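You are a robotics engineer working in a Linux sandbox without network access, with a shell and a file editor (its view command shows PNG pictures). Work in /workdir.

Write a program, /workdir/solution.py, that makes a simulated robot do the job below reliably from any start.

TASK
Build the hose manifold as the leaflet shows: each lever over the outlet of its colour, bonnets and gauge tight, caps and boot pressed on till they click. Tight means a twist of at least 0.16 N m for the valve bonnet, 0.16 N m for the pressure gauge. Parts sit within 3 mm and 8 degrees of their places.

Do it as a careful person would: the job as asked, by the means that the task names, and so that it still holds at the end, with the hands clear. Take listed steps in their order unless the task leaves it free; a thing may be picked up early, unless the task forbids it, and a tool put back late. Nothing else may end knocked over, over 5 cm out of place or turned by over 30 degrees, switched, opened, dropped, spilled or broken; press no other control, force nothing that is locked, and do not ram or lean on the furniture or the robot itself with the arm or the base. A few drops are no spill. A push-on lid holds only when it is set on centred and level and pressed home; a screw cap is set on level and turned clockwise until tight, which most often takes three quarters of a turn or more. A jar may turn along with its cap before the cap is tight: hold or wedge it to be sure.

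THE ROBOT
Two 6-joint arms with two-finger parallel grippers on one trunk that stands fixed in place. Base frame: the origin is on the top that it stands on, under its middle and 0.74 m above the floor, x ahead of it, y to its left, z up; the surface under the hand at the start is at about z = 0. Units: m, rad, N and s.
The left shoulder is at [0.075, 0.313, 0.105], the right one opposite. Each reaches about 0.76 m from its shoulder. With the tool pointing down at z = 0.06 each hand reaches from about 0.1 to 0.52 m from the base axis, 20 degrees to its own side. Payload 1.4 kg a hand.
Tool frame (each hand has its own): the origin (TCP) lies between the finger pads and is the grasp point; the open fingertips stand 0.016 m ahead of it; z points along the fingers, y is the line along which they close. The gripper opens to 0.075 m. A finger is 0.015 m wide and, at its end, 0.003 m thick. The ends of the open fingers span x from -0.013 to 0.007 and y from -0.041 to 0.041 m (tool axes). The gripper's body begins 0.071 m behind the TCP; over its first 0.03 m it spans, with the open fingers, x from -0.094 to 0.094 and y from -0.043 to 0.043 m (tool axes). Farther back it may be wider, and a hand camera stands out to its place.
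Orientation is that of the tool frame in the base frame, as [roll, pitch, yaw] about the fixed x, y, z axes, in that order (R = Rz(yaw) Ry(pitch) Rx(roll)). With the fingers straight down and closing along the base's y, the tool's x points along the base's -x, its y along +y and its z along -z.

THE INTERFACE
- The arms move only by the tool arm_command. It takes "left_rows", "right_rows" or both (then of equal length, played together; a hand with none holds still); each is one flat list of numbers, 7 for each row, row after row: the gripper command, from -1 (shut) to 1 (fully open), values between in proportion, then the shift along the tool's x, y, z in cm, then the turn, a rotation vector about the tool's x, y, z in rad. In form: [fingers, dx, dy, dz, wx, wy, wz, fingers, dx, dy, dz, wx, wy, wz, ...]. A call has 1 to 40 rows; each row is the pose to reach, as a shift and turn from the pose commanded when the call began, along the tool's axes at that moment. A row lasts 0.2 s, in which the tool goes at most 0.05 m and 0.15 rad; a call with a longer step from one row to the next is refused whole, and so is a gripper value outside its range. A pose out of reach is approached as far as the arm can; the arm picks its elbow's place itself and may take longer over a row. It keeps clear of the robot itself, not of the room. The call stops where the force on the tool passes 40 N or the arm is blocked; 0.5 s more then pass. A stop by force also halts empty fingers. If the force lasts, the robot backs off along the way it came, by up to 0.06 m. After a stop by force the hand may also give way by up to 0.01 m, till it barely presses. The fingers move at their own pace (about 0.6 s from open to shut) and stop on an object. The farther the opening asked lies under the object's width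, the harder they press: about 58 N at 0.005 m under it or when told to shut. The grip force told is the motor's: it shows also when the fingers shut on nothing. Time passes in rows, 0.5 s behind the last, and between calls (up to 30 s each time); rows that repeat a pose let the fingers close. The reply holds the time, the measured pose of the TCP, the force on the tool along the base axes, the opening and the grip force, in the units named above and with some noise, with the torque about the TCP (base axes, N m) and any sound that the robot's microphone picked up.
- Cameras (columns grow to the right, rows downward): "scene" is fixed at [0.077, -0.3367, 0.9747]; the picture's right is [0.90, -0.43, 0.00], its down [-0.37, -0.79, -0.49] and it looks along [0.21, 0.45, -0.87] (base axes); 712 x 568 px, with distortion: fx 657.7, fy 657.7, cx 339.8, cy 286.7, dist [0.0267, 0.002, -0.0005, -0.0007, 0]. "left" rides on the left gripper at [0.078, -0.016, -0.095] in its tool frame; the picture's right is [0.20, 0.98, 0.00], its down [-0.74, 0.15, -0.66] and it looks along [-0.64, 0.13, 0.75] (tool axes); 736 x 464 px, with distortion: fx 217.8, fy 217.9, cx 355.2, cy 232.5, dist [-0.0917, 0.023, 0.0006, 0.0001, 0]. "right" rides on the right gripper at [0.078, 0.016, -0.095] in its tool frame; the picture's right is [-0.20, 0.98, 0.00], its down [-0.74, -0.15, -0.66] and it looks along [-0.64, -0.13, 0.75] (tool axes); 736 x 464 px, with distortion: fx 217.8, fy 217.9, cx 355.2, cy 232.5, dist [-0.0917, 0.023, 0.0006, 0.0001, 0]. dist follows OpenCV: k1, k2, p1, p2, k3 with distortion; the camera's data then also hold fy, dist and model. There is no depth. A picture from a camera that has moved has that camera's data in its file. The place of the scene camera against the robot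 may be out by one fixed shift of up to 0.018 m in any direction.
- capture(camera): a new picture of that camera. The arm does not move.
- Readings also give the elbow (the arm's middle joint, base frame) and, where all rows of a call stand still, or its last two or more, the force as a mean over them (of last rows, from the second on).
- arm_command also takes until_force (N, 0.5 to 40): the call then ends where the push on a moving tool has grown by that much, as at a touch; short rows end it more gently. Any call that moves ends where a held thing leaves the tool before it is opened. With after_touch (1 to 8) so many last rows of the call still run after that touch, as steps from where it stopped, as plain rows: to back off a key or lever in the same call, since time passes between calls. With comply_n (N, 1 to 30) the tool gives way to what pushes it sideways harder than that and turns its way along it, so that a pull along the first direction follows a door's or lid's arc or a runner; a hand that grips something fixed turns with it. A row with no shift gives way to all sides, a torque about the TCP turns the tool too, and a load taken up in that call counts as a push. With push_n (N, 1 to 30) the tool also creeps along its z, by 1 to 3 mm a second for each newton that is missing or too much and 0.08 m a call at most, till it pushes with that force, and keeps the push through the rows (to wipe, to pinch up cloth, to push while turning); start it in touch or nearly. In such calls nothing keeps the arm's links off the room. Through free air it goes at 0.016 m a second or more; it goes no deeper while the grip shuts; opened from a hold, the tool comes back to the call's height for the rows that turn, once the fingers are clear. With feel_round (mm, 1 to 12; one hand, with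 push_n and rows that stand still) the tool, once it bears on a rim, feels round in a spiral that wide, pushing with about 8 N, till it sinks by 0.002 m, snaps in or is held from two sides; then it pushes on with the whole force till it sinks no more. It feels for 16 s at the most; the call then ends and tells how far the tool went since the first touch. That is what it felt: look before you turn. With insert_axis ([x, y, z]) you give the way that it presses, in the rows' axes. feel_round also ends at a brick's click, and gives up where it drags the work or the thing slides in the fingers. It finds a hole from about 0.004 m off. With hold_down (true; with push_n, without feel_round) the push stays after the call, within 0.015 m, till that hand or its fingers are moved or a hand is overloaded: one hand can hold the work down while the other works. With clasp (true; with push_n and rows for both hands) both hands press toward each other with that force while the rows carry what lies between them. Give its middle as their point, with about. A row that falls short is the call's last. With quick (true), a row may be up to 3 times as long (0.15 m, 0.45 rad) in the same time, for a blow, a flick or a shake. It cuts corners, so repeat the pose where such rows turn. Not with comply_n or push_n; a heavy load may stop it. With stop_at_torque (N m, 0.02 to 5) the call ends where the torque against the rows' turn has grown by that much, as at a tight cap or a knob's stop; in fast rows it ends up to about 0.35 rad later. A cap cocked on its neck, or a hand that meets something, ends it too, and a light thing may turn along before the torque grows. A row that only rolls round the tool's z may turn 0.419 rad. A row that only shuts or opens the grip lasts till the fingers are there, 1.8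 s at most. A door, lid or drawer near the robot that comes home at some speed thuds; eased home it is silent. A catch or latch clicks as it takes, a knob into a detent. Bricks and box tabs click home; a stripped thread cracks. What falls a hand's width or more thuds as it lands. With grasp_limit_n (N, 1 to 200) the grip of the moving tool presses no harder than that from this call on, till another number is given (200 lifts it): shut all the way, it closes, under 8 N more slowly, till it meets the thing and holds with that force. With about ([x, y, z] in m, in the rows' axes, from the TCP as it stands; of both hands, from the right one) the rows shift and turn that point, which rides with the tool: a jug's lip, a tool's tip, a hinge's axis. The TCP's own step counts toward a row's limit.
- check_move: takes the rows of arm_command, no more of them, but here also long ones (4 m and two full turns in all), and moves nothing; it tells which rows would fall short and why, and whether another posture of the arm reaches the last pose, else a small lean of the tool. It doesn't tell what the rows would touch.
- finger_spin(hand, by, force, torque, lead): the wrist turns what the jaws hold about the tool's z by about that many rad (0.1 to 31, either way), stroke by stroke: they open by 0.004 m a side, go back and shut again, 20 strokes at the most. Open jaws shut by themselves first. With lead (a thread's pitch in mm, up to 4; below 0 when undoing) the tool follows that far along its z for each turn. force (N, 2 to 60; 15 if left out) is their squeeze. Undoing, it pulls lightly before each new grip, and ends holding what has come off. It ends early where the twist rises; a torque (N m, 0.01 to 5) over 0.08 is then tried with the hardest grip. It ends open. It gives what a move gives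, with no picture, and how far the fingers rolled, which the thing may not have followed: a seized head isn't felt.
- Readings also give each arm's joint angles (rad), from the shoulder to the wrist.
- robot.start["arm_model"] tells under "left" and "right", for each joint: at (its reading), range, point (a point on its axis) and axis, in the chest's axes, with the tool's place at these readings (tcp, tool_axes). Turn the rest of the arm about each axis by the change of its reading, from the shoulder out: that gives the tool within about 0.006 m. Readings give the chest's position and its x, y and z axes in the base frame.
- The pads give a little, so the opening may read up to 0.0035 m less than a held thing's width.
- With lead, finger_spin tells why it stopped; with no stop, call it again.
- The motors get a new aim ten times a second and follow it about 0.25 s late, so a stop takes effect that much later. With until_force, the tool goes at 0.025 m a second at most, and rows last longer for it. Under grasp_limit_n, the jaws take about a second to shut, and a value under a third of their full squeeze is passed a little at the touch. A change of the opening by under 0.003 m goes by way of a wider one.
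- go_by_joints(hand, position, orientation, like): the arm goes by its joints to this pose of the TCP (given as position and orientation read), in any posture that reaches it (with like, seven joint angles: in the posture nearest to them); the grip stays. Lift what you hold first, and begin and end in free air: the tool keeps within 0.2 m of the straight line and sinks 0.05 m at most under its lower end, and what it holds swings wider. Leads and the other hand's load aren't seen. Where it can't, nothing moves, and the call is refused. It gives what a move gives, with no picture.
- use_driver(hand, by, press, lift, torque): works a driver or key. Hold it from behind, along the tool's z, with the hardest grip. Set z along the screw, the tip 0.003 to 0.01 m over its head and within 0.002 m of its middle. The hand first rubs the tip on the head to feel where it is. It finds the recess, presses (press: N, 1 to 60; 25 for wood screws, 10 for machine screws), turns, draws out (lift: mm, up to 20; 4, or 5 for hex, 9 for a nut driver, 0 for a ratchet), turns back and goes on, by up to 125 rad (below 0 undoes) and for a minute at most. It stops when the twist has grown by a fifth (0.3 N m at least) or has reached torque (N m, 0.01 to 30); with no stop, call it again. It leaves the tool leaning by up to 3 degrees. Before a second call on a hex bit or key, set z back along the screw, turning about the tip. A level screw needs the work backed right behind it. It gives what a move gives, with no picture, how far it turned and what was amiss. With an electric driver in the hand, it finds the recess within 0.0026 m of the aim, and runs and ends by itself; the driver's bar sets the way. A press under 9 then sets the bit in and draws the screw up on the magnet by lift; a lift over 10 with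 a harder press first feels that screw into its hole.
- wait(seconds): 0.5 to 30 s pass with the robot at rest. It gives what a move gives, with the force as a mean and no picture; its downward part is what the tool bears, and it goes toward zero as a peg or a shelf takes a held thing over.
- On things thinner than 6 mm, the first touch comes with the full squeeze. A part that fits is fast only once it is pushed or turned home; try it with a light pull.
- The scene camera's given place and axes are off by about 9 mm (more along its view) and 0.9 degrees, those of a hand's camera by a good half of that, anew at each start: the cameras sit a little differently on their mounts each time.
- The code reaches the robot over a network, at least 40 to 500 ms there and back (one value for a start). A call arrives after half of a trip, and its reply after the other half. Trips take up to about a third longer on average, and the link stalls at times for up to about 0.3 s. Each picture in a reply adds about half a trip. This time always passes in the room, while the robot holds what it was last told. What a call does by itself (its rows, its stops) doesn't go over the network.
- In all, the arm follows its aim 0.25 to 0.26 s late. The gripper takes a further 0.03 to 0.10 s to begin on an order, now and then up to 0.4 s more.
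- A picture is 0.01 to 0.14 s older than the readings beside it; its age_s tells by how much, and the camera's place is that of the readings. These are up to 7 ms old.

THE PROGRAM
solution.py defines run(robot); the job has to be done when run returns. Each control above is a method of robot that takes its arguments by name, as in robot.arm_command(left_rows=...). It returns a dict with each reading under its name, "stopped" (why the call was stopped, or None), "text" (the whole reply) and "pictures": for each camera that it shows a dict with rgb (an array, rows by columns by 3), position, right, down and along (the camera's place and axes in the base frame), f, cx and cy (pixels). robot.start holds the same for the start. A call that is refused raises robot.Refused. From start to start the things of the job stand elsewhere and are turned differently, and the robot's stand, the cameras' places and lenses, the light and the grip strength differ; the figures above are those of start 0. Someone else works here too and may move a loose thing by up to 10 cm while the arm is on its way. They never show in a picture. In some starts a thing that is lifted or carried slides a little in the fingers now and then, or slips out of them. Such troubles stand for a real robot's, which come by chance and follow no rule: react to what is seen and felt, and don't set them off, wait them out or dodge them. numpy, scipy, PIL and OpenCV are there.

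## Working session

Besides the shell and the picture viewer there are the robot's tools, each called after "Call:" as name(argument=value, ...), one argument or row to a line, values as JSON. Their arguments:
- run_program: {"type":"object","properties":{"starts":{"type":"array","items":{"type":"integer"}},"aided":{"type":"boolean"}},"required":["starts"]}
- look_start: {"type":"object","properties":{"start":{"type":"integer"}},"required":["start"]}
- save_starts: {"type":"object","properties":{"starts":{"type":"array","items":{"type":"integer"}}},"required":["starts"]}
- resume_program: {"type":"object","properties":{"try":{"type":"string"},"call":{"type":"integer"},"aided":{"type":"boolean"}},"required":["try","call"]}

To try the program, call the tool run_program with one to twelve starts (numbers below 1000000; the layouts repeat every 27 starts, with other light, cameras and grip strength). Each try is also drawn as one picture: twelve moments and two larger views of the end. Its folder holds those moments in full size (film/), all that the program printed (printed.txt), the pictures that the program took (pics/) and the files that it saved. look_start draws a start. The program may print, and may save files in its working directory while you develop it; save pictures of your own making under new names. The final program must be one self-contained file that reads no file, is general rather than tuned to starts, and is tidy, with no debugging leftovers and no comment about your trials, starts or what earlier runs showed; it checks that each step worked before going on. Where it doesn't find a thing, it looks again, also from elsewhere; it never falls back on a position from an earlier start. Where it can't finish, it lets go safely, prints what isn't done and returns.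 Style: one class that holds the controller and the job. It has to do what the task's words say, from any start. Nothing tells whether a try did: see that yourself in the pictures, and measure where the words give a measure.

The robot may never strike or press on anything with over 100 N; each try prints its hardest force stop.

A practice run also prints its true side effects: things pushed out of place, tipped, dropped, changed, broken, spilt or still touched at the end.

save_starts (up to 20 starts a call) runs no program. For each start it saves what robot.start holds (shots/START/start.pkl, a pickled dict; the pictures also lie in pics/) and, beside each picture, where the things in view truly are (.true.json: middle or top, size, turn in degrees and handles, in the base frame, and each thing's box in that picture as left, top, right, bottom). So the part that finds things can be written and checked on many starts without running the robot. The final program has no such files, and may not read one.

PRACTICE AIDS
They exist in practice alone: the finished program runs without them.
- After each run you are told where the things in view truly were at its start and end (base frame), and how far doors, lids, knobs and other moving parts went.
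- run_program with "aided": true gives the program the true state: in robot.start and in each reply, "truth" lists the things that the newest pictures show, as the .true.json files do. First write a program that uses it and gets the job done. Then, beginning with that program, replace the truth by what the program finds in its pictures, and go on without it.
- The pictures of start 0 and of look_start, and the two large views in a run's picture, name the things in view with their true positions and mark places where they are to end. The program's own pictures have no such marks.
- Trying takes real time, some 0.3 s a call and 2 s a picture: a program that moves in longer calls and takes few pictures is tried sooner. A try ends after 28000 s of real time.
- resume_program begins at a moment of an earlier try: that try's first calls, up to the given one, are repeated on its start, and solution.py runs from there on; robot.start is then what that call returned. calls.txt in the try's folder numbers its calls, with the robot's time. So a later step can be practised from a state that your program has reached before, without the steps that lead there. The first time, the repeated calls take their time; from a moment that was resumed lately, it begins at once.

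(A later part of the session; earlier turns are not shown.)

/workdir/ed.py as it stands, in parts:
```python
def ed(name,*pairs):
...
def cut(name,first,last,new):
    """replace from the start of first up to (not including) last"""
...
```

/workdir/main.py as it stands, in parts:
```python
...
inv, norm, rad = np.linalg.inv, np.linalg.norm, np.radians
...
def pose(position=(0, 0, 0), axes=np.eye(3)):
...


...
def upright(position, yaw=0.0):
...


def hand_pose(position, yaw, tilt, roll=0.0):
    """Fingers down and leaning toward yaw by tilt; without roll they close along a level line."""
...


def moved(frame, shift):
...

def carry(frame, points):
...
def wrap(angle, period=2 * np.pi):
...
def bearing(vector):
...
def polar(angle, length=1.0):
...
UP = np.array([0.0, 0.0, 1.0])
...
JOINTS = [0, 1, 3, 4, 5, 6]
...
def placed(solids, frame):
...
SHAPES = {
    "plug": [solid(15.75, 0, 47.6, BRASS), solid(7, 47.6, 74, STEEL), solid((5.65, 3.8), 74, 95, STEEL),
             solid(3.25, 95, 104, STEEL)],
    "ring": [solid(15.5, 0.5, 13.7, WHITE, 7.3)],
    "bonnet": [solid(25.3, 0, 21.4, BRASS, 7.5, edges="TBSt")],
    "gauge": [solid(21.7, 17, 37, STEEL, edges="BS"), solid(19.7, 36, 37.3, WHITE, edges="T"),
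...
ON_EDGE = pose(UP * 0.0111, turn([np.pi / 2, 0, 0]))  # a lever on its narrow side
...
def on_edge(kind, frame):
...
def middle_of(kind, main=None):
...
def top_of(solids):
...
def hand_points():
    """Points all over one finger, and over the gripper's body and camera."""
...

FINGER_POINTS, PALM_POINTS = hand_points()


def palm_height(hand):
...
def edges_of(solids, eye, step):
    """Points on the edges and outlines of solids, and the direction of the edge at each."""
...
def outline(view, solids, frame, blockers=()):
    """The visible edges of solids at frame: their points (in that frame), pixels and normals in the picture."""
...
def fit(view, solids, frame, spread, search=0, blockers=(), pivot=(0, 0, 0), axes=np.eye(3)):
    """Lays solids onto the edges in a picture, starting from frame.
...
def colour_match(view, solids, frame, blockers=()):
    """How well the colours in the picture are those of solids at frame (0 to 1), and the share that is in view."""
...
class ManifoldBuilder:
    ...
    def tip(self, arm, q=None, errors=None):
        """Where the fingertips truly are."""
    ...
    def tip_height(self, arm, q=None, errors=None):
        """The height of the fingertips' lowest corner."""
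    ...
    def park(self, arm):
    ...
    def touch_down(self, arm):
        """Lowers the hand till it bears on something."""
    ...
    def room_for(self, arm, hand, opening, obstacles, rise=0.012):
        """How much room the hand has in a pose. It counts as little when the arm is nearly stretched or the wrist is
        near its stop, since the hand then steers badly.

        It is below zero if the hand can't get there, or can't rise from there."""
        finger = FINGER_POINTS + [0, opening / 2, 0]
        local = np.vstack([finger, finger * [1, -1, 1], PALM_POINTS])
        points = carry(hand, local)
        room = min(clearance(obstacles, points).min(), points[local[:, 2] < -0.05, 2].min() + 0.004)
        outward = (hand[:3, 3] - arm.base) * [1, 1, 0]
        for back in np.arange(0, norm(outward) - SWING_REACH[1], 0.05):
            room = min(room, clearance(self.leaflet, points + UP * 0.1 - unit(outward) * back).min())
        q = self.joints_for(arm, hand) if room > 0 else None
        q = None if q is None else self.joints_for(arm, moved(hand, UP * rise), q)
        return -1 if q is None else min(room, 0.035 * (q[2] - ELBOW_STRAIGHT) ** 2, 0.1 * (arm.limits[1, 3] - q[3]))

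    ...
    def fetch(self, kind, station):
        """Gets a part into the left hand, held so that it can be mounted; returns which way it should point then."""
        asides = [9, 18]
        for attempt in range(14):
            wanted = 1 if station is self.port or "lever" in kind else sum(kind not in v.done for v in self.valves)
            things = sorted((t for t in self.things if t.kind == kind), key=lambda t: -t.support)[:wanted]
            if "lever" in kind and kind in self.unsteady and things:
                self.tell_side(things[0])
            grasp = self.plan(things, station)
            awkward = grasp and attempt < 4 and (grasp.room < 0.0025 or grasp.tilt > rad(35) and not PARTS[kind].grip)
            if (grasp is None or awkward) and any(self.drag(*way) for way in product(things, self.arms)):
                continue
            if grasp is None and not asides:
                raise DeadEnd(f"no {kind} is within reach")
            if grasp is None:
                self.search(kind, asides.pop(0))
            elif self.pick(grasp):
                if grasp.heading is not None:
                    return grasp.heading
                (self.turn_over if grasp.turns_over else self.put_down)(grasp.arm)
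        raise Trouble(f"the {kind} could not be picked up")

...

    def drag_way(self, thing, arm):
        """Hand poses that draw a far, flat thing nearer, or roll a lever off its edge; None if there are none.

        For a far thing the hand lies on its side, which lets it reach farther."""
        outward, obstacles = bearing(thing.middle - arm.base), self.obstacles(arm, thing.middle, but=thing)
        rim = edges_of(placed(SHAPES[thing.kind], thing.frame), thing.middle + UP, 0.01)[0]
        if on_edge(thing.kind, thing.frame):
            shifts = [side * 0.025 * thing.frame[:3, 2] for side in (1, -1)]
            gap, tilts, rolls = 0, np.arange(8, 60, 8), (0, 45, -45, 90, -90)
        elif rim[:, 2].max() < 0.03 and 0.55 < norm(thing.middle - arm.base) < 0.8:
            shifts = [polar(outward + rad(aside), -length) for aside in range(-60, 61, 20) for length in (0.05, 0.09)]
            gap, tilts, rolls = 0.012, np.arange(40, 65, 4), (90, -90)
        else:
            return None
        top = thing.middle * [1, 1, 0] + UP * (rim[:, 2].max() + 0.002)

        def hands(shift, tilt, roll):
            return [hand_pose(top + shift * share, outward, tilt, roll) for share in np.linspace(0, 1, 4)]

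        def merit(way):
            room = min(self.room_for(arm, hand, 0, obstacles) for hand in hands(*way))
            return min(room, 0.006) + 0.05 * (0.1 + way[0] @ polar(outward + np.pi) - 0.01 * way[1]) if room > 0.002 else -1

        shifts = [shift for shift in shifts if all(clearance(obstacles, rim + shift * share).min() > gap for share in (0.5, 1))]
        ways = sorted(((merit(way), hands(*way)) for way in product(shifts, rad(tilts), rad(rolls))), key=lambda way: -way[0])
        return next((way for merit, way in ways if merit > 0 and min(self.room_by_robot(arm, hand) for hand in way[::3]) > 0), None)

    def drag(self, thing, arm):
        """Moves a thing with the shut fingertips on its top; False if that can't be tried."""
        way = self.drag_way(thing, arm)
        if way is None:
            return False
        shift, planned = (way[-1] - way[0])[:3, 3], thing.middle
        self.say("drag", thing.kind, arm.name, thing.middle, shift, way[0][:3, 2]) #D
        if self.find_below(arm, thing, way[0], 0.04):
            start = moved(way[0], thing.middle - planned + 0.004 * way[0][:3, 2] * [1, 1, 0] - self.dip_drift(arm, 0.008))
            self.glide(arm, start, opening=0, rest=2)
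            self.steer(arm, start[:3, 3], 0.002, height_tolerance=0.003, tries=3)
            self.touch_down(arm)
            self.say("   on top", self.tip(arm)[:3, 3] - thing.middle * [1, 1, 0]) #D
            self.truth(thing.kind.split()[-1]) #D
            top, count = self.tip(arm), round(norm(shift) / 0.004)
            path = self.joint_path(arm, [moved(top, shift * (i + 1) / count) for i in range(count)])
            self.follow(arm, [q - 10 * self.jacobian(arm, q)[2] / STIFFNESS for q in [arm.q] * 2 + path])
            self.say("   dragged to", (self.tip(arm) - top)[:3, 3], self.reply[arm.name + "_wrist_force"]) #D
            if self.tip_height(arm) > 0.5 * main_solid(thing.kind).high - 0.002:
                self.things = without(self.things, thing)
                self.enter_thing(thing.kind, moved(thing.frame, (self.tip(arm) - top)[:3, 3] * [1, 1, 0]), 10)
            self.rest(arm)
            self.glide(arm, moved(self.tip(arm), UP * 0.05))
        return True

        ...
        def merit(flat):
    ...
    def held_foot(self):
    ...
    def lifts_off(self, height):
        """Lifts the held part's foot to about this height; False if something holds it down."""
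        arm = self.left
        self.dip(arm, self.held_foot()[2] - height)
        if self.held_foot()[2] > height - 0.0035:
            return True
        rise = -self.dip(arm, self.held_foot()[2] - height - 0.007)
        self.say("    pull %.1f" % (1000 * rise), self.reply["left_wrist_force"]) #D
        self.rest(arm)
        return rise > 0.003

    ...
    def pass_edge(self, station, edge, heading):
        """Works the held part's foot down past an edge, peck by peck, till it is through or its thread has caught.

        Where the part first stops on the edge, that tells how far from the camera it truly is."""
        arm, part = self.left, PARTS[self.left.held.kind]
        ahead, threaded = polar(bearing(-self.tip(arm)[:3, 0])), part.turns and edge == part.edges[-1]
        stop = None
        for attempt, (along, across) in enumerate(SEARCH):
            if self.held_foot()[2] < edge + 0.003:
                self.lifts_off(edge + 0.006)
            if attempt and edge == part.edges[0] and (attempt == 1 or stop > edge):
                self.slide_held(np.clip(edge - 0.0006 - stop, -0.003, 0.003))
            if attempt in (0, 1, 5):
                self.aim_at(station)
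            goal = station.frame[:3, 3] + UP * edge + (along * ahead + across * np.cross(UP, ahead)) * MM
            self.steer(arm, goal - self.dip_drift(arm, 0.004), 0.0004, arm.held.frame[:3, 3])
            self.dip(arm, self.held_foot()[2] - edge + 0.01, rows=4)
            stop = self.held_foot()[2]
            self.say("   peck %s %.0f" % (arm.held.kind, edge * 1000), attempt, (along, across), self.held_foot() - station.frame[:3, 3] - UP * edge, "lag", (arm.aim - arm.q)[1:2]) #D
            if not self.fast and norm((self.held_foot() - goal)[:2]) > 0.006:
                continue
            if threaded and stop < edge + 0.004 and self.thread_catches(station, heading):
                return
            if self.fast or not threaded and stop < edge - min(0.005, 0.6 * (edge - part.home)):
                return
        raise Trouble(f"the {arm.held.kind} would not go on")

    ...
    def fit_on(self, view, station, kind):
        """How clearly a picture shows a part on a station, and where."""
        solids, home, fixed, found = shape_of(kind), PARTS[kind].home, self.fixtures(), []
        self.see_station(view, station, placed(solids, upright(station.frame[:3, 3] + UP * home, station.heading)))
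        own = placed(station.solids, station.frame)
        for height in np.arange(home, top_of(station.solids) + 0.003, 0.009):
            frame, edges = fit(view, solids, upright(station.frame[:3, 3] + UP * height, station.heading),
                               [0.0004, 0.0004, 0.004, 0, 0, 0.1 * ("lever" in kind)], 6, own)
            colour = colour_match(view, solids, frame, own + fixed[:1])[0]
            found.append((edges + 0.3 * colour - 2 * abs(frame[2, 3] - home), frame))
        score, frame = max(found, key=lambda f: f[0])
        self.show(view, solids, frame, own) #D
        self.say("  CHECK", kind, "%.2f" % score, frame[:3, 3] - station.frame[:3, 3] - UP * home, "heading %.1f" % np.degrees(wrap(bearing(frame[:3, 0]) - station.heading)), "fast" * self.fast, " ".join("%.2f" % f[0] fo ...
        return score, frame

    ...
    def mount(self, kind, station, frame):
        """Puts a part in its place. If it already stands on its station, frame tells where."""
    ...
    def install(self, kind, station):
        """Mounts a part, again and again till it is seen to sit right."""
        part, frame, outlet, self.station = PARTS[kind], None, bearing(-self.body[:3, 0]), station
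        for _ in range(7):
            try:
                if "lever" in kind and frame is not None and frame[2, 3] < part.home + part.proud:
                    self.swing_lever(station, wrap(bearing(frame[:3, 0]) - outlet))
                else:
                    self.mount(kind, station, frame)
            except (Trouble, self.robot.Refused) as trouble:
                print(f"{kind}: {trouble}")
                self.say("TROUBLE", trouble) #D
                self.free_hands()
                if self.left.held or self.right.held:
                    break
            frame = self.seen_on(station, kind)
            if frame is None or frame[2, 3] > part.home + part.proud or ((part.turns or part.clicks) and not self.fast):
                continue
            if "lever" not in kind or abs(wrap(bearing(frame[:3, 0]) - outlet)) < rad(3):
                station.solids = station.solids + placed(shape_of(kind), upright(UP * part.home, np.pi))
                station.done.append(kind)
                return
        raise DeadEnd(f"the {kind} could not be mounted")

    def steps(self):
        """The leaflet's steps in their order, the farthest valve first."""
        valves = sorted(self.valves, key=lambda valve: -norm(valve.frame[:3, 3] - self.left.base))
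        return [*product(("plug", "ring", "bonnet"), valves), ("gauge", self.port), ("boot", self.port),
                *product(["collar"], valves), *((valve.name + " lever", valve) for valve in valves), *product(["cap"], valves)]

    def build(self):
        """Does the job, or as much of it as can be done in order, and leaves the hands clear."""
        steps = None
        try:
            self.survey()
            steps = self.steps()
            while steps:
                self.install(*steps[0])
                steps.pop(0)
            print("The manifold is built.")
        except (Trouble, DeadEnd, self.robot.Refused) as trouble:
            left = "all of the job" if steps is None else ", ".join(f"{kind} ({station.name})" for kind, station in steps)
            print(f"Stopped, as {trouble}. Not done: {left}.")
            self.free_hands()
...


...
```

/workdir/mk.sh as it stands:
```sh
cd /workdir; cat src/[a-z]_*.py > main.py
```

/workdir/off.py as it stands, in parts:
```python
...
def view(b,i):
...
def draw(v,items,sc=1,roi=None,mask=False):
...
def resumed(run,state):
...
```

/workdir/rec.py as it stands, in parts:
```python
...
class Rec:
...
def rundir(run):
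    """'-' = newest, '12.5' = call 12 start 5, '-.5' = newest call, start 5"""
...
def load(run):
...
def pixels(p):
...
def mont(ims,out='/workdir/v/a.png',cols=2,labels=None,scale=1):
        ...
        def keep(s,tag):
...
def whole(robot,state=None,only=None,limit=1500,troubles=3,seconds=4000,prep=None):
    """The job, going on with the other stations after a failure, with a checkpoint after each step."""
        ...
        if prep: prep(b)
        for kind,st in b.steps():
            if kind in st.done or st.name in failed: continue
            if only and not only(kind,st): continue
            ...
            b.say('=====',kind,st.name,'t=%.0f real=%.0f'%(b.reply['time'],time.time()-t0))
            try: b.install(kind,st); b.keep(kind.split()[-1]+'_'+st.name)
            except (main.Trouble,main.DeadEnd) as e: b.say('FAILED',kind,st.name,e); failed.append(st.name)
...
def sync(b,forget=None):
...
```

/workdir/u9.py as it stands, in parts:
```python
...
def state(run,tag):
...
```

```bash
cd /workdir; export OMP_NUM_THREADS=1 OPENBLAS_NUM_THREADS=1; cp -r src old/src_043; cat > e1.py <<'E'
from ed import *
ed('b','''FINGER_POINTS, PALM_POINTS = hand_points()
''','''FINGER_POINTS, PALM_POINTS = hand_points()
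WEB_POINTS = FINGER_POINTS[FINGER_POINTS[:, 2] < -0.025] * [1, 0, 1]  # where the fingers' backs meet as they shut
''')
ed('e','''finger * [1, -1, 1], PALM_POINTS])''','''finger * [1, -1, 1], WEB_POINTS, PALM_POINTS])''',
'''            if (grasp is None or awkward) and any(self.drag(*way) for way in product(things, self.arms)):
''','''            nearest = sorted(product(things, self.arms), key=lambda pair: norm(pair[0].middle - pair[1].base))
            if (grasp is None or awkward) and any(self.drag(*pair) for pair in nearest):
''',
'''            self.touch_down(arm)
            arm.touches''','''            self.touch_down(arm)
            if self.tip_height(arm) > 0.007 + 0.002 * len(self.tried):  # on something other than the table
                self.say("   not the table", self.tip(arm)[:3, 3]) #D
                return False
            arm.touches''',
'''        if self.held_foot()[2] > height - 0.0035:
            return True
''','''        if self.held_foot()[2] > height - 0.0035 or self.fast:
            return not self.fast
''',
'''                self.lifts_off(edge + 0.006)
''','''                self.lifts_off(edge + 0.006)
            if self.fast:
                return
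''',
'''        for height in np.arange(home, top_of(station.solids) + 0.003, 0.009):
            frame, edges = fit(view, solids, upright(station.frame[:3, 3] + UP * height, station.heading),
''','''        turns = rad(np.arange(-32, 33, 8)) if kind in station.done else [0]
        for height, aside in product(np.arange(home, top_of(station.solids) + 0.003, 0.009), turns):
            frame, edges = fit(view, solids, upright(station.frame[:3, 3] + UP * height, station.heading + aside),
''',
'''        """Mounts a part, again and again till it is seen to sit right."""
        part, frame, outlet, self.station = PARTS[kind], None, bearing(-self.body[:3, 0]), station
''','''        """Mounts a part, again and again till it is seen to sit right. A lever that is on already is only set right."""
        part, frame, outlet, self.station = PARTS[kind], None, bearing(-self.body[:3, 0]), station
        station.solids = [s for s in station.solids if s.round or kind not in station.done]
''',
'''                else:
                    self.mount(kind, station, frame)''','''                elif kind not in station.done:
                    self.mount(kind, station, frame)''',
'''        """The leaflet's steps in their order, the farthest valve first."""
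        valves = sorted(self.valves, key=lambda valve: -norm(valve.frame[:3, 3] - self.left.base))
        return [*product(("plug", "ring", "bonnet"), valves), ("gauge", self.port), ("boot", self.port),
                *product(["collar"], valves), *((valve.name + " lever", valve) for valve in valves), *product(["cap"], valves)]
''','''        """The leaflet's steps in their order, the farthest valve first. The levers come up once more at the end,
        since a hand may have brushed them."""
        valves = sorted(self.valves, key=lambda valve: -norm(valve.frame[:3, 3] - self.left.base))
        levers = [(valve.name + " lever", valve) for valve in valves]
        return [*product(("plug", "ring", "bonnet"), valves), ("gauge", self.port), ("boot", self.port),
                *product(["collar"], valves), *levers, *product(["cap"], valves), *levers]
''',
'''", ".join(f"{kind} ({station.name})" for kind, station in steps)''','''", ".join(dict.fromkeys(f"{kind} ({at.name})" for kind, at in steps))''')
cut('e','''    def drag_way(self, thing, arm):''','''        def merit(way):
            room = min(self.room_for(arm, hand, 0''','''    def drag_way(self, thing, arm):
        """Hand poses that draw a far, flat thing nearer, or roll a lever off its edge; None if there are none.

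        A corner of the fingertips bears on the thing's middle, where it hooks into any hole. For a far thing the hand
        lies on its side, which lets it reach farther."""
        outward, reach = bearing(thing.middle - arm.base), norm(thing.middle - arm.base)
        rim = edges_of(placed(SHAPES[thing.kind], thing.frame), thing.middle + UP, 0.01)[0]
        if rim[:, 2].max() < 0.03 and 0.55 < reach < 0.8:
            shifts = [polar(outward + rad(aside), -length) for aside in range(-60, 61, 20) for length in (0.05, 0.09)]
            gap, tilts, rolls = 0.012, np.arange(40, 65, 4), (78, -78, 90, -90)
        elif on_edge(thing.kind, thing.frame):
            shifts = [side * 0.025 * thing.frame[:3, 2] for side in (1, -1)]
            gap, tilts, rolls = 0, np.arange(10, 41, 6), (0, 30, -30, 60, -60)
        else:
            return None
        obstacles, top = self.obstacles(arm, thing.middle, but=thing), thing.middle * [1, 1, 0] + UP * (rim[:, 2].max() + 0.002)

        def hands(shift, tilt, roll):
            hand = hand_pose(top, outward, tilt, roll)
            hand = hand @ pose((np.clip(0.06 * hand[2, 0], -0.007, 0.007), 0, 0))
            return [moved(hand, shift * share) for share in np.linspace(0, 1, 4)]

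''')
E
cat ed.py
```

```text
def ed(name,*pairs):
    import glob
    p=glob.glob(f'/workdir/src/{name}_*.py')[0]; s=open(p).read()
    for a,b in zip(pairs[::2],pairs[1::2]):
        assert s.count(a)==1,(s.count(a),a)
        s=s.replace(a,b)
    open(p,'w').write(s)
def cut(name,first,last,new):
    """replace from the start of first up to (not including) last"""
    import glob
    p=glob.glob(f'/workdir/src/{name}_*.py')[0]; s=open(p).read()
    assert s.count(first)==1,(s.count(first),first)
    i=s.index(first); j=len(s) if last is None else s.index(last,i+1)
    open(p,'w').write(s[:i]+new+s[j:])
```

```bash
cd /workdir; for f in runs/043_*/out.txt; do awk '/=====/{k=$3 $4} /heard/{print k, $3,$4,$5}' $f; done | sed -E 's/(green|yellow|blue|port)//' | sort | uniq -c
```

```text
     12 boot heard: snap 
      1 cap heard: pop 
     36 cap heard: snap 
      1 lever heard: thud 
```

```bash
cd /workdir; export OMP_NUM_THREADS=1 OPENBLAS_NUM_THREADS=1; cat >> e1.py <<'E'
ed('e','''            room = min(self.room_for(arm, hand, 0, obstacles) for hand in hands(*way))
            return min(room, 0.006) + 0.05 * (0.1 + way[0] @ polar(outward + np.pi) - 0.01 * way[1]) if room > 0.002 else -1
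''','''            (shift, tilt, roll), room = way, min(self.room_for(arm, hand, 0, obstacles) for hand in hands(*way))
            gain = 0.2 - shift @ polar(outward) - 0.01 * tilt - 0.08 * (abs(roll) > rad(85))
            return min(room, 0.006) + 0.05 * gain if room > 0.002 else -1
''')
E
python3 e1.py && sh mk.sh && python3 - <<'E'
import re
s=open('/workdir/rec.py').read()
s=s.replace("""        for kind,st in b.steps():
            if kind in st.done or st.name in failed: continue""","""        S=b.steps()
        for i,(kind,st) in enumerate(S):
            if kind in st.done and not any(k==kind and o is st for k,o in S[:i]) or st.name in failed: continue""")
s=s.replace("b.keep(kind.split()[-1]+'_'+st.name)","b.keep(kind.split()[-1]+'_'+st.name+'2'*(st.done.count(kind)>1))")
open('/workdir/rec.py','w').write(s)
E
cat > y2.py <<'E'
from u9 import *
import time
def show(b,t):
    for arm in b.arms:
        b.room_by_robot=lambda *a:1; t0=time.time(); w=b.drag_way(t,arm)
        print(t.kind,arm.name,'r=%.2f'%norm(t.middle-arm.base),'%.1fs'%(time.time()-t0),w and ((w[-1]-w[0])[:3,3]*1000).round(),w and 'tilt %.0f'%np.degrees(np.arccos(-w[0][2,2])),w and 'x-z %.2f'%w[0][2,0], w and ((w[0][:3,3]-t.middle)*1000).round(1))
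b=state('43.134','lever_blue'); b.things=[t for t in b.things if t.kind!='yellow lever']
for p in ((.5633,-.1982),(.545,-.185),(.536,-.182)):
    f=upright(np.r_[p,0],rad(-121+180+0))@pose((-0.0603,0,0))@ON_EDGE
    t=Record(kind='yellow lever',frame=f,middle=carry(f,middle_of('yellow lever'))); show(b,t)
b=state('43.115','bonnet_green')
for k in ('bonnet','collar'): show(b,max((t for t in b.things if t.kind==k and t.support>0.7),key=lambda t:t.middle[0]))
# final lever check on old pictures
for run,tag in (('43.133','cap_green'),('43.113','cap_green')):
    b=state(run,tag); L=b.L; b.say=lambda *a:print(*a) if 'CHECK' in a[0] else 0
    for l in open(rundir(run)+'/out.txt'):
        if 'CHECK cap' in l:
            i=int(l.split()[0]); v=view(b,i); st=min(b.valves,key=lambda s:norm((s.frame-b.tip(v.arm,v.q))[:2,3])); st.solids=[s for s in st.solids if s.round]; t0=time.time()
            b.say=lambda *a:0; sc,f=b.fit_on(v,st,st.name+' lever'); print(run,i,st.name,'%.2f'%sc,'%.1f'%np.degrees(wrap(bearing(f[:3,0])-bearing(-b.body[:3,0]))),'z %.1f'%(f[2,3]*1000),'%.1fs'%(time.time()-t0))
    print([l for l in open(rundir(run)+'/out.txt') if 'FINAL' in l][0].split('lever',1)[1][:80])
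E
python3 y2.py
```

```text
yellow lever left r=0.72 1.8s [-9. 90.  0.] tilt 56 x-z -0.17 [ 5.4  4.3 14.3]
yellow lever right r=0.52 0.6s [-21.  13.   0.] tilt 16 x-z -0.24 [ 5.1  4.5 14.8]
yellow lever left r=0.69 0.9s [-8. 90.  0.] tilt 52 x-z -0.16 [ 5.5  4.2 14.2]
yellow lever right r=0.50 0.3s [ 21. -13.   0.] tilt 16 x-z -0.24 [ 4.9  4.7 14.8]
yellow lever left r=0.68 0.6s [-8. 90.  0.] tilt 48 x-z -0.15 [ 5.5  4.1 14.2]
yellow lever right r=0.50 0.3s [ 21. -13.   0.] tilt 10 x-z -0.09 [ 1.5  5.  13.6]
bonnet left r=0.74 5.3s [-79. -43.   0.] tilt 64 x-z -0.19 [-2.7  6.3 14. ]
bonnet right r=1.16 0.0s None None None None
collar left r=0.67 1.9s [-79.  43.   0.] tilt 56 x-z -0.17 [-2.6 -6.4  7. ]
collar right r=0.65 2.4s [-82. -38.   0.] tilt 40 x-z -0.13 [-1.9  6.7  6.7]
43.133 1058 blue 0.84 -0.2 z 91.3 1.0s
43.133 1113 yellow 0.88 -0.0 z 90.6 0.9s
43.133 1136 green 0.91 -0.2 z 92.6 1.0s
(-68,95,99,y0,t4) lever(-66,6,99,y-9,t4) lever(-67,-94,99,y0,t4) plug(-31,95,68)
43.113 1055 blue 0.92 -0.8 z 91.9 1.0s
43.113 1077 yellow 0.92 -0.3 z 92.5 1.0s
43.113 1103 green 0.87 -0.1 z 92.3 1.0s
(-66,96,99,y0,t4) lever(-66,1,99,y0,t4) lever(-67,-91,99,y-6,t4) plug(-29,96,68)
```

```bash
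cd /workdir; export OMP_NUM_THREADS=1 OPENBLAS_NUM_THREADS=1; cat off.py; cat > y3.py <<'E'
from u9 import *
ims=[]
b=state('43.133','cap_green')
for i,name in ((1136,'green'),(1113,'yellow')):
    v=view(b,i); st=next(s for s in b.valves if s.name==name); st.solids=[s for s in st.solids if s.round]
    S=SHAPES[name+' lever']; own=placed(st.solids,st.frame)
    ims.append(draw(v,[(S,upright(st.frame[:3,3]+UP*0.093,st.heading),'',own)],1.5,(150,0,420,360)))
    print(np.degrees(wrap(st.heading-bearing(-b.body[:3,0]))))
    for a in range(-16,17,4):
        f,e=fit(v,S,upright(st.frame[:3,3]+UP*0.093,st.heading+rad(a)),[0.0004,0.0004,0.004,0,0,0.1],6,own); print(a,'%.2f %.2f %.1f'%(e,colour_match(v,S,f,own)[0],np.degrees(wrap(bearing(f[:3,0])-st.heading))),len(outline(v,S,f,own)[0]))
mont(ims,cols=2)
E
python3 y3.py
```

```text
from main import *
from rec import *
class Fake:
    def __init__(s,L): s.L=L; s.start=L[0][2]; s.i=0
    def capture(s,camera): r=s.L[s.i][2]; pixels(r['pictures'][camera]); return r
def builder(run):
    L=load(run); b=ManifoldBuilder(Fake(L)); b.L=L; b.say=b.show=lambda *a:0; return b
def view(b,i):
    name,kw,r=b.L[i]; a=b.left if kw['camera']=='left' else b.right
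    m=next(x[2] for x in b.L[i::-1] if 'left_width' in x[2]); a.aim=np.array(m[a.name+'_joint angles'])[JOINTS]; b.note(a,m)
    b.robot.i=i; v=b.look(a); v.i=i; v.truth=r.get('truth'); return v
def caps(b): return [i for i,x in enumerate(b.L) if x[0]=='capture']
def draw(v,items,sc=1,roi=None,mask=False):
    im=v.image.copy()
    if mask: im[~v.open]=im[~v.open]*0.5+[0,60,60]
    if roi is not None:
        x,y,w,h=[int(k) for k in roi]; x=int(np.clip(x,0,736-w));y=int(np.clip(y,0,464-h)); im=im[y:y+h,x:x+w]
    else: x=y=0
    im=cv2.resize(im,None,fx=sc,fy=sc,interpolation=cv2.INTER_CUBIC).clip(0,255).astype(np.uint8)
    for it in items:
        px=outline(v,it[0],it[1],it[3] if len(it)>3 else ())[1]
        for p in px: cv2.circle(im,tuple(int(k) for k in np.round(((p-[x,y]+.5)*sc-.5)*16)),8,(255,0,255) if len(it)<4 else (0,255,255),-1,cv2.LINE_AA,4)
        if len(it)>2 and it[2] and len(px): cv2.putText(im,it[2],tuple(int(k) for k in ((px.max(0)-[x,y])*sc)),0,0.4,(0,0,255),1)
    return im
PAL=np.array([(128,128,128),(255,0,0),(220,170,0),(0,200,0),(0,0,255),(0,0,0),(255,255,255)],np.uint8)
def resumed(run,state):
    L=load(run); b=ManifoldBuilder.__new__(ManifoldBuilder); b.__dict__.update(pickle.load(open(rundir(state[0])+f'/state_{state[1]}.pkl','rb')))
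    b.robot=Fake(L); b.L=L; b.say=b.show=lambda *a:0; return b
0.0
-16 0.14 0.03 -17.8 333
-12 0.15 0.18 -14.3 326
-8 0.24 0.71 -5.2 303
-4 0.41 0.85 -2.1 260
0 0.64 0.86 -0.1 260
4 0.62 0.86 0.1 259
8 0.32 0.78 3.5 256
12 0.14 0.24 15.0 308
16 0.19 0.03 18.3 307
0.0
-16 0.22 0.14 -16.7 279
-12 0.19 0.40 -11.1 281
-8 0.20 0.42 -10.6 279
-4 0.63 0.91 -0.5 346
0 0.62 0.90 -0.3 335
4 0.62 0.90 -0.2 335
8 0.62 0.91 -0.2 335
12 0.14 0.12 14.4 332
16 0.15 -0.07 19.0 332
```

View /workdir/v/a.png

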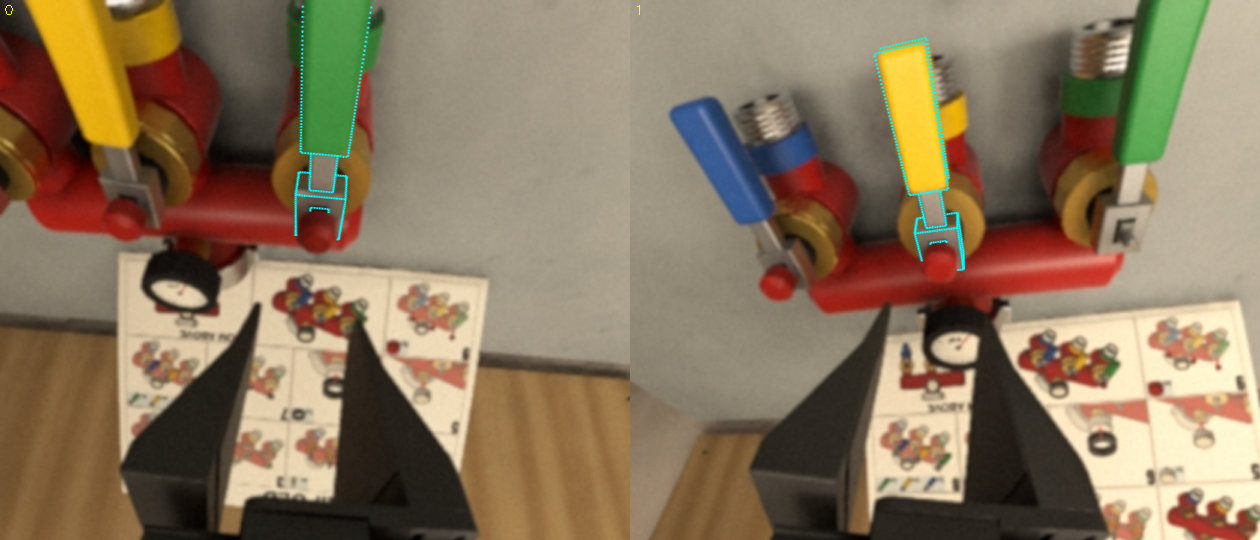

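```bash
cd /workdir; export OMP_NUM_THREADS=1 OPENBLAS_NUM_THREADS=1; cat > y3.py <<'E'
from u9 import *
b=state('43.133','cap_green'); v=view(b,1136); st=b.valves[1]; st.solids=[s for s in st.solids if s.round]
sc,f=b.fit_on(v,st,st.name+' lever'); print(st.name,sc,np.degrees(wrap(bearing(f[:3,0])-st.heading)),f[2,3])
E
python3 y3.py; sed -n '1160,1170p' runs/043_start134/calls.txt | cut -c1-120; cat > solution.py <<'E'
import sys; sys.path.insert(0,'/workdir')
from main import *
import rec
def run(robot): rec.whole(robot, state=('43.134','lever_blue'), prep=lambda b:rec.sync(b,'yellow lever'), troubles=7, seconds=3600, limit=2500)
E
```

```text
yellow 0.7895144158714931 -10.217161653647443 0.09269663066648841
1160 1985.4 s arm_command
1161 1985.5 s capture
1162 1991.7 s arm_command
1163 1991.7 s capture
1164 1996.5 s arm_command
1165 1996.6 s capture
1166 2002.5 s arm_command
1167 2011.2 s arm_command
1168 2012.8 s arm_command
1169 2012.9 s capture
1170 2015.0 s arm_command
```

```bash
cd /workdir; cat > solution.py <<'E'
import sys; sys.path.insert(0,'/workdir')
from main import *
import rec
def prep(b):
    rec.sync(b,'yellow lever'); b.park(b.right); b.park(b.left)
def run(robot): rec.whole(robot, state=('43.134','lever_blue'), prep=prep, troubles=7, seconds=3600, limit=2500)
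E
```

```text
(no output)
```

Call:
resume_program(
  try="043_start134",
  call=1165,
  aided=true,
)

```text
start 134: the program ran to its end; ended at 2985 s after 541 calls; force stops 3, the hardest at 40 N; side effects: none; picture: runs/044_start134/film.png
truly, at the start (base frame, m): manifold body middle [0.463, 0.206, 0.04], turned -90.0 degrees; valve plug middle [0.319, 0.565, 0.052], turned -86.0 degrees; gland ring middle [0.518, 0.374, 0.007], turned -12.0 degrees; spacer collar middle [0.39, -0.235, 0.005], turned -120.0 degrees; valve lever middle [0.324, -0.104, 0.008], turned -172.0 degrees; valve plug middle [0.256, 0.569, 0.052], turned 99.0 degrees; gland ring middle [0.378, 0.517, 0.007], turned 87.0 degrees; spacer collar middle [0.313, -0.273, 0.005], turned 35.0 degrees; valve lever middle [0.433, -0.176, 0.008], turned -92.0 degrees; valve plug middle [0.512, 0.448, 0.052], turned 130.0 degrees; gland ring middle [0.528, 0.562, 0.007], turned 178.0 degrees; spacer collar middle [0.442, 0.014, 0.005], turned 13.0 degrees; valve lever middle [0.608, -0.04, 0.008], turned -28.0 degrees; valve bonnet middle [0.226, 0.41, 0.011], turned 11.0 degrees; stem cap middle [0.507, -0.224, 0.007], turned 95.0 degrees; valve bonnet middle [0.432, 0.446, 0.011], turned -38.0 degrees
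truly, at the end (base frame, m): manifold body middle [0.463, 0.206, 0.04], turned -90.0 degrees; valve lever middle [0.396, 0.302, 0.099], turned -90.0 degrees; spacer collar middle [0.433, 0.302, 0.088], turned -146.0 degrees; valve lever middle [0.395, 0.207, 0.099], turned -91.0 degrees; spacer collar middle [0.434, 0.112, 0.088], turned 8.0 degrees; valve lever middle [0.396, 0.113, 0.099], turned -90.0 degrees; valve bonnet middle [0.433, 0.206, 0.073], turned -32.0 degrees; stem cap middle [0.433, 0.302, 0.118], turned -75.0 degrees; valve bonnet middle [0.433, 0.111, 0.073], turned -71.0 degrees; stem cap middle [0.433, 0.112, 0.118], turned -66.0 degrees; valve bonnet middle [0.433, 0.301, 0.073], turned -69.0 degrees; stem cap middle [0.432, 0.206, 0.118], turned -12.0 degrees; pressure gauge middle [0.515, 0.207, 0.089], turned 129.0 degrees; gauge boot middle [0.515, 0.207, 0.101], turned 84.0 degrees; gauge holder middle [0.27, 0.27, 0.01], turned -90.0 degrees
yellow lever: the arm was stopped on its way
yellow lever: the arm was stopped on its way
yellow lever: the yellow lever slipped out of the fingers
```

```bash
cd /workdir; grep -vE "steer|touch |held |station |check |peck|lowered" runs/044_start134/out.txt | sed -E 's/ +/ /g' | cut -c1-170 | head -150
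```

```text
1056 ===== yellow lever yellow t=2005 real=8
1063 flats 0.0066
1063 TRUTH plug [0.433, 0.206, 0.068] 90 0 [0.016, 0.12]
1064 search yellow lever
1119 drag yellow lever right [562.8 -198.0 11.1] [-21.6 12.6 0.0] [270.2 54.7 -961.3]
1121 not seen
1123 not seen
1125 look1 [5.2 -1.3 0.0] 0.54
1130 on top [4.0 5.4 25.0]
1130 TRUTH lever [0.396, 0.113, 0.099] -90 4 [0.088, 0.11]
1131 dragged to [-36.0 5.4 -25.8] [12.0, 1.3, 4.6]
1133 drag yellow lever right [567.9 -199.2 11.1] [-21.7 12.5 0.0] [270.4 53.6 -961.3]
1134 >> stopped in row 8 (right hand): the force on the tool passed its limit at 40 N (the readings are from after the stop); the commanded pose is now the measured one
1134 TROUBLE the arm was stopped on its way
1141 CHECK yellow lever 0.27 [-0.1 0.1 5.3] heading 0.5 0.26 0.27 0.21 0.17
1141 TRUTH lever [0.396, 0.113, 0.099] -90 4 [0.088, 0.11]
1143 CHECK yellow lever 0.18 [-0.0 -0.0 2.6] heading -0.3 0.18 0.14 0.12 0.12
1143 TRUTH lever [0.396, 0.113, 0.099] -90 4 [0.088, 0.11]
1145 CHECK yellow lever 0.14 [-0.1 -0.1 -4.8] heading -1.6 0.14 0.11 0.07 0.04
1145 TRUTH lever [0.396, 0.113, 0.099] -90 4 [0.088, 0.11]
1150 flats 0.0066
1150 TRUTH plug [0.433, 0.206, 0.068] 90 0 [0.016, 0.12]
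1151 drag yellow lever right [567.9 -199.2 11.1] [-21.7 12.5 0.0] [270.4 53.6 -961.3]
1154 not seen
1156 gone
1156 pick yellow lever right [548.1 -200.0 7.5] yaw 40 tilt 10 skew 0 room 9 relay
1158 not seen
1160 look1 [11.6 2.0 -0.0] 0.76
1162 >> stopped in row 8 (right hand): the force on the tool passed its limit at 40 N (the readings are from after the stop); the commanded pose is now the measured one
1162 pick yellow lever right [560.1 -198.3 7.5] yaw 40 tilt 19 skew 0 room 14 relay
1165 >> stopped in row 9 (right hand): the force on the tool passed its limit at 40 N (the readings are from after the stop); the commanded pose is now the measured one
1165 TROUBLE the arm was stopped on its way
1172 CHECK yellow lever 0.26 [-0.0 0.3 -0.7] heading 0.4 0.26 0.18 0.22 0.18
1172 TRUTH lever [0.396, 0.113, 0.099] -90 4 [0.088, 0.11]
1174 CHECK yellow lever 0.18 [-0.1 0.0 2.0] heading 3.1 0.18 0.15 0.12 0.13
1174 TRUTH lever [0.396, 0.113, 0.099] -90 4 [0.088, 0.11]
1176 CHECK yellow lever 0.15 [-0.2 -0.1 3.9] heading -0.3 0.13 0.15 0.06 0.06
1176 TRUTH lever [0.396, 0.113, 0.099] -90 4 [0.088, 0.11]
1184 flats 0.0066
1184 TRUTH plug [0.433, 0.207, 0.068] 90 1 [0.016, 0.12]
1185 pick yellow lever right [560.1 -198.3 7.5] yaw 16 tilt 16 skew -24 room 16 relay
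1188 not seen
1190 look1 [-10.9 -2.1 0.0] 0.72
1193 look2 [-2.4 0.6 0.0] 0.42 depth z -3.8
1198 TOUCH right -0.6 r 0.50 [-2.4 0.3 -1.0]
1199 width 0.0192 [57.8 0.3 -12.8]
1201 put down yellow lever [140.0 -20.0 0.0] 0 [0.0 0.0 1000.0]
1207 TRUTH lever [0.396, 0.113, 0.099] -90 4 [0.088, 0.11]
1212 side view True
1212 STEP [0.5] 0.98 0.64
1212 TRUTH lever [0.143, 0.027, 0.008] 14 180 [0.0, 0.016]
1212 pick yellow lever left [124.3 35.5 7.5] yaw 0 tilt 10 skew 0 room 32 relay
1214 look1 [-3.5 6.2 0.0] 0.54
1216 look2 [-1.8 7.4 -0.0] 0.62 depth z 1.1
1221 TOUCH left 0.1 r 0.32 [1.1 -0.3 0.7]
1222 width 0.0221 [0.9 0.0 0.8]
1224 put down yellow lever [140.0 620.0 0.0] -90 [0.0 0.0 1000.0]
1231 TRUTH lever [0.119, 0.623, 0.009] 76 177 [0.0, 0.017]
1233 pick yellow lever left [76.7 630.6 7.5] yaw -101 tilt -32 skew 0 room 20 relay
1235 look1 [-0.4 -0.1 0.0] 0.78
1238 look2 [0.3 1.2 0.0] 0.63 depth z 2.6
1243 TOUCH left 0.4 r 0.33 [0.9 1.3 1.3]
1244 width 0.0221 [-5.9 0.0 0.3]
1246 turn over [428.9 539.8 0.0] 18.1
1247 put down yellow lever [428.9 539.8 0.0] -180 [0.0 0.0 1000.0]
1253 TRUTH lever [0.514, 0.583, 0.051] 123 73 [0.0, 0.102]
1257 side view True
1257 STEP [-1.2] 0.97 1.00
1257 TRUTH lever [0.479, 0.564, 0.008] 120 0 [0.0, 0.016]
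1259 side view True
1259 STEP [-1.2 -2.9] 0.89 0.82
1259 TRUTH lever [0.479, 0.564, 0.008] 120 0 [0.0, 0.016]
1259 pick yellow lever left [478.7 572.9 7.5] yaw -0 tilt 16 skew 0 room 17 relay
1261 look1 [-0.1 5.4 0.0] 0.68
1263 look2 [-2.4 -0.4 0.0] 0.55 depth z -2.4
1269 TOUCH left -0.2 r 0.50 [-2.2 -0.5 -0.4]
1270 width 0.0192 [57.9 -0.1 -13.2]
1272 put down yellow lever [140.0 -20.0 0.0] -60 [0.0 0.0 1000.0]
1273 TROUBLE the yellow lever slipped out of the fingers
1280 CHECK yellow lever 0.29 [-0.0 0.2 -2.0] heading 0.5 0.29 0.25 0.20 0.19
1280 TRUTH lever [0.396, 0.113, 0.099] -90 4 [0.088, 0.11]
1282 CHECK yellow lever 0.20 [-0.0 -0.0 2.7] heading -0.4 0.20 0.13 0.11 0.12
1282 TRUTH lever [0.396, 0.113, 0.099] -90 4 [0.088, 0.11]
1284 CHECK yellow lever 0.14 [-0.1 -0.0 3.8] heading 0.4 0.13 0.14 0.08 0.04
1284 TRUTH lever [0.396, 0.113, 0.099] -90 4 [0.088, 0.11]
1290 flats 0.0066
1290 TRUTH plug [0.433, 0.207, 0.068] 90 1 [0.016, 0.12]
1291 pick yellow lever right [570.9 -198.3 7.5] yaw 41 tilt 19 skew 0 room 12 relay
1294 not seen
1296 not seen
1298 not seen
1298 gone
1298 drag yellow lever right [506.4 -207.3 11.1] [22.7 -10.5 0.0] [170.0 35.2 -984.8]
1300 not seen
1302 not seen
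1304 not seen
1304 gone
1304 drag yellow lever right [607.4 -184.7 11.1] [-55.6 -70.8 0.0] [629.0 132.2 -766.0]
1306 not seen
1308 not seen
1310 not seen
1310 gone
1310 search yellow lever
1349 side view True
1349 STEP [-1.6] 1.00 0.93
1349 TRUTH lever [0.469, 0.593, 0.008] 138 0 [0.0, 0.016]
1351 side view True
1351 STEP [-1.6 -2.3] 1.00 0.51
1351 TRUTH lever [0.469, 0.593, 0.008] 138 0 [0.0, 0.016]
1351 pick yellow lever left [463.9 607.1 7.5] yaw 11 tilt 16 skew 0 room 12 relay
1353 look1 [1.3 4.6 0.0] 0.65
1355 look2 [-1.5 -1.6 -0.0] 0.49 depth z -0.9
1361 TOUCH left 0.3 r 0.51 [1.0 -0.7 0.1]
1362 width 0.0192 [55.8 -0.3 -11.9]
1364 put down yellow lever [140.0 -20.0 0.0] -60 [0.0 0.0 1000.0]
1372 TRUTH lever [0.184, 0.012, 0.009] 134 3 [0.0, 0.017]
1374 pick yellow lever left [179.9 26.8 7.5] yaw -70 tilt 10 skew 0 room 25 direct
1376 look1 [2.0 -0.8 0.0] 0.62
1378 look2 [0.6 0.4 0.0] 0.47 depth z -1.4
1384 TOUCH left 0.5 r 0.33 [0.2 -0.1 0.1]
1385 width 0.0221 [1.7 0.0 1.3]
1399 pull 8.6 [3.1, -0.5, -1.3]
1421 CHECK yellow lever 0.89 [-0.2 0.3 -1.9] heading -0.8 0.89 0.74 0.51 0.40
1421 TRUTH lever [0.396, 0.207, 0.099] -91 4 [0.088, 0.11]
1421 == checkpoint lever_yellow
1421 ===== green lever green t=2734 real=672
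1426 flats 0.0066
1426 TRUTH plug [0.433, 0.302, 0.068] 89 1 [0.016, 0.12]
1427 pick green lever left [302.4 -82.1 7.5] yaw -25 tilt 16 skew 0 room 11 direct
1429 look1 [-0.0 0.1 0.0] 0.63
1431 look2 [1.4 0.8 0.0] 0.60 depth z -3.2
1438 TOUCH left 0.3 r 0.51 [0.7 0.9 -0.3]
1439 width 0.0221 [3.6 0.0 2.0]
1457 CHECK green lever 0.87 [-0.1 0.3 -0.3] heading 0.1 0.87 0.68 0.60 0.36
1457 TRUTH lever [0.396, 0.302, 0.099] -90 4 [0.088, 0.11]
1457 == checkpoint lever_green
1457 ===== cap blue t=2783 real=708
1468 pick cap left [133.9 -151.1 5.1] yaw 0 tilt 10 skew 0 room 9 direct
1470 look1 [-0.3 0.1 0.0] 0.74
1472 look2 [0.9 -0.2 0.0] 0.73 depth z -1.0
1477 TOUCH left -0.2 r 0.46 [0.0 0.5 0.1]
1478 width 0.0178 [2.1 0.0 1.2]
1489 >> heard: snap
1489 press 8 [417.2 109.8 110.6] [-6.6, 3.3, 4.4]
1493 CHECK cap 0.93 [-0.0 0.1 0.2] heading 0.0 fast 0.93 0.91
1493 TRUTH cap [0.491, -0.208, 0.007] 146 0 [0.0, 0.013]
1493 == checkpoint cap_blue
1493 ===== cap yellow t=2821 real=741
1493 pick cap left [510.7 -27.6 5.1] yaw 15 tilt 28 skew 0 room 12 direct
1495 look1 [0.8 -0.7 0.0] 0.84
```

```bash
cd /workdir; export OMP_NUM_THREADS=1 OPENBLAS_NUM_THREADS=1; tail -32 runs/044_start134/out.txt | grep -E "=====|CHECK|swing|FINAL|END" | cut -c1-200; cat > y4.py <<'E'
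from off import *
b=resumed('44.134',('43.134','lever_blue')); base=b.L[0][1]['base']; print(base, b.right.errors.round(3), [(round(1000*b.tip_height(b.right,t.q),1)) for t in b.right.touches])
for i in list(range(1119,1136))+list(range(1158,1167)):
    n,k,r=b.L[i-base]
    if n!='arm_command': print(i,n); continue
    arm=b.right; q=np.array(r['right_joint angles'])[JOINTS]; T=[t for t in r.get('truth') or [] if 'lever' in t['name'] and t['centre'][1]<-0.12]
    print(i,len(k.get('right_rows',[]))//7,(b.tip(arm,q)[:3,3]*1000).round(),q.round(2),r['right_wrist_force'],r['stopped'] and r['stopped'][:30],[(np.round(np.array(t['centre'])*1000),t['tilt']) for t in T])
E
python3 y4.py; python3 - <<'E'
import sys; sys.path.insert(0,'/workdir')
from rec import *
L=load('44.134'); base=L[0][1]['base']
mont([pixels(list(L[i-base][2]['pictures'].values())[0])['rgb'] for i in (1121,1123,1125,1154,1158,1160)],cols=3,scale=0.65)
E
```

```text
1582   CHECK cap 0.94 [0.0 0.3 0.1] heading 0.0 fast 0.94 0.93
1582 ===== blue lever blue t=2963 real=848
1584   CHECK blue lever 0.90 [0.3 0.4 -1.8] heading -1.2 fast 0.07 0.12 0.24 0.47 0.90 0.49 0.15 0.12 0.06 0.05 0.15 0.12 0.41 0.52 0.19 0.11 0.08 0.07 0.04 0.05 0.10 0.36 0.42 0.12 0.03 0.06 0.03 -0.
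1584 ===== yellow lever yellow t=2967 real=851
1586   CHECK yellow lever 0.76 [0.0 0.4 -2.4] heading 0.3 fast 0.09 0.15 0.21 0.45 0.76 0.52 0.10 0.12 0.08 0.07 0.12 0.15 0.37 0.59 0.14 0.08 0.07 0.06 0.03 0.07 0.12 0.34 0.57 0.15 0.07 0.03 0.03 0.
1586 ===== green lever green t=2971 real=855
1588   CHECK green lever 0.92 [0.2 0.1 -1.0] heading -0.4 fast 0.10 0.13 0.15 0.70 0.92 0.45 0.23 0.17 0.10 0.03 0.11 0.10 0.47 0.73 0.33 0.16 0.11 0.05 0.02 0.05 0.07 0.24 0.46 0.25 0.15 0.07 0.06 0.
1590 FINAL ring(-31,0,71) ring(-30,-94,71) ring(-30,96,71) collar(-30,0,88) collar(-30,96,88) collar(-29,-94,88) cap(-30,96,118) bonnet(-30,0,73) bonnet(-30,-95,73) lever(-67,96,99,y0,t4) lever(-68,1,
1591 END [] t=2985 real=862
1050 [ 0.002 -0.043 -0.018  0.095 -0.006 -0.062 -0.    -0.006 -0.    -0.006  0.     0.005  0.     0.004  0.008  0.006  0.005 -0.     0.008  0.002 -0.007 -0.013 -0.011] [np.float64(-0.4), np.float64(0.8), np.float64(1.9), np.float64(4.1), np.float64(-7.8), np.float64(-7.8)]
1119 capture
1120 19 [ 579. -191.  102.] [0.19 0.91 0.5  1.21 1.56 0.06] [-10.1, -2.3, -4.9] None [(array([ 572., -217.,   11.]), 90)]
1121 capture
1122 16 [401. -48. 158.] [ 0.64  0.5   0.95  1.29  1.55 -0.07] [7.6, 4.6, 4.1] None [(array([ 572., -217.,   11.]), 90)]
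1123 capture
1124 19 [ 534. -202.  141.] [ 0.27  0.74  0.66  1.36  1.59 -0.92] [-10.0, -1.8, -6.0] None [(array([ 572., -217.,   11.]), 90)]
1125 capture
1126 11 [ 569. -195.  109.] [0.19 0.88 0.52 1.24 1.56 0.04] [-11.2, -2.3, -3.6] None [(array([ 572., -217.,   11.]), 90)]
1127 8 [ 573. -194.   26.] [0.19 1.   0.6  1.15 1.56 0.06] [-11.8, -3.3, -1.9] None [(array([ 572., -217.,   11.]), 90)]
1128 3 [ 570. -194.   18.] [0.2  1.02 0.61 1.16 1.56 0.06] [0.6, 0.1, 2.6] None [(array([ 572., -217.,   11.]), 90)]
1129 3 [ 570. -193.   14.] [0.2  1.04 0.59 1.17 1.56 0.06] [-3.5, -0.4, 3.8] None [(array([ 572., -217.,   11.]), 90)]
1130 1 [ 570. -192.   16.] [0.2  1.03 0.59 1.16 1.56 0.06] [6.6, 1.0, 4.7] None [(array([ 572., -217.,   11.]), 90)]
1131 10 [ 534. -187.   -7.] [0.23 0.92 0.88 1.06 1.58 0.1 ] [12.0, 1.3, 4.6] None [(array([ 566., -216.,    8.]), 180)]
1132 1 [ 535. -187.   -1.] [0.23 0.91 0.88 1.06 1.58 0.1 ] [-7.8, -2.4, -1.8] None [(array([ 566., -216.,    8.]), 180)]
1133 5 [ 543. -188.   47.] [0.22 0.97 0.58 1.29 1.58 0.09] [-12.7, -2.4, -4.7] None [(array([ 566., -216.,    8.]), 180)]
1134 14 [ 569. -186.  114.] [ 0.23  0.89  0.49  1.25  1.59 -0.05] [7.4, 2.4, -0.4] stopped in row 8 (right hand): [(array([ 566., -216.,    8.]), 180)]
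1135 0 [ 568. -185.  130.] [ 0.23  0.86  0.48  1.26  1.59 -0.02] [9.8, 2.1, 3.3] None [(array([ 566., -216.,    8.]), 180)]
1158 capture
1159 20 [403. -46. 164.] [ 0.64  0.48  0.96  1.27  1.55 -0.08] [3.4, 2.0, 2.7] None [(array([ 566., -216.,    8.]), 180)]
1160 capture
1161 17 [ 585. -192.   92.] [ 0.2   0.95  0.46  1.25  1.46 -0.62] [-12.1, -1.6, -5.2] None [(array([ 566., -216.,    8.]), 180)]
1162 8 [ 571. -198.   -0.] [ 0.2   1.09  0.53  1.23  1.46 -0.62] [-14.5, -2.7, -4.3] stopped in row 8 (right hand): [(array([ 566., -216.,    8.]), 180)]
1163 15 [ 575. -196.  181.] [ 0.2   0.72  0.56  1.2   1.46 -0.62] [-9.5, -1.3, -4.3] None [(array([ 566., -216.,    8.]), 180)]
1164 go_by_joints
1165 9 [ 586. -193.   50.] [ 0.17  1.01  0.51  1.22  1.35 -0.64] [0.1, -0.7, -2.8] stopped in row 9 (right hand): [(array([ 566., -216.,    8.]), 180)]
1166 0 [ 589. -193.   59.] [ 0.17  1.    0.49  1.22  1.35 -0.64] [10.1, 2.2, 2.4] None [(array([ 566., -216.,    8.]), 180)]
```

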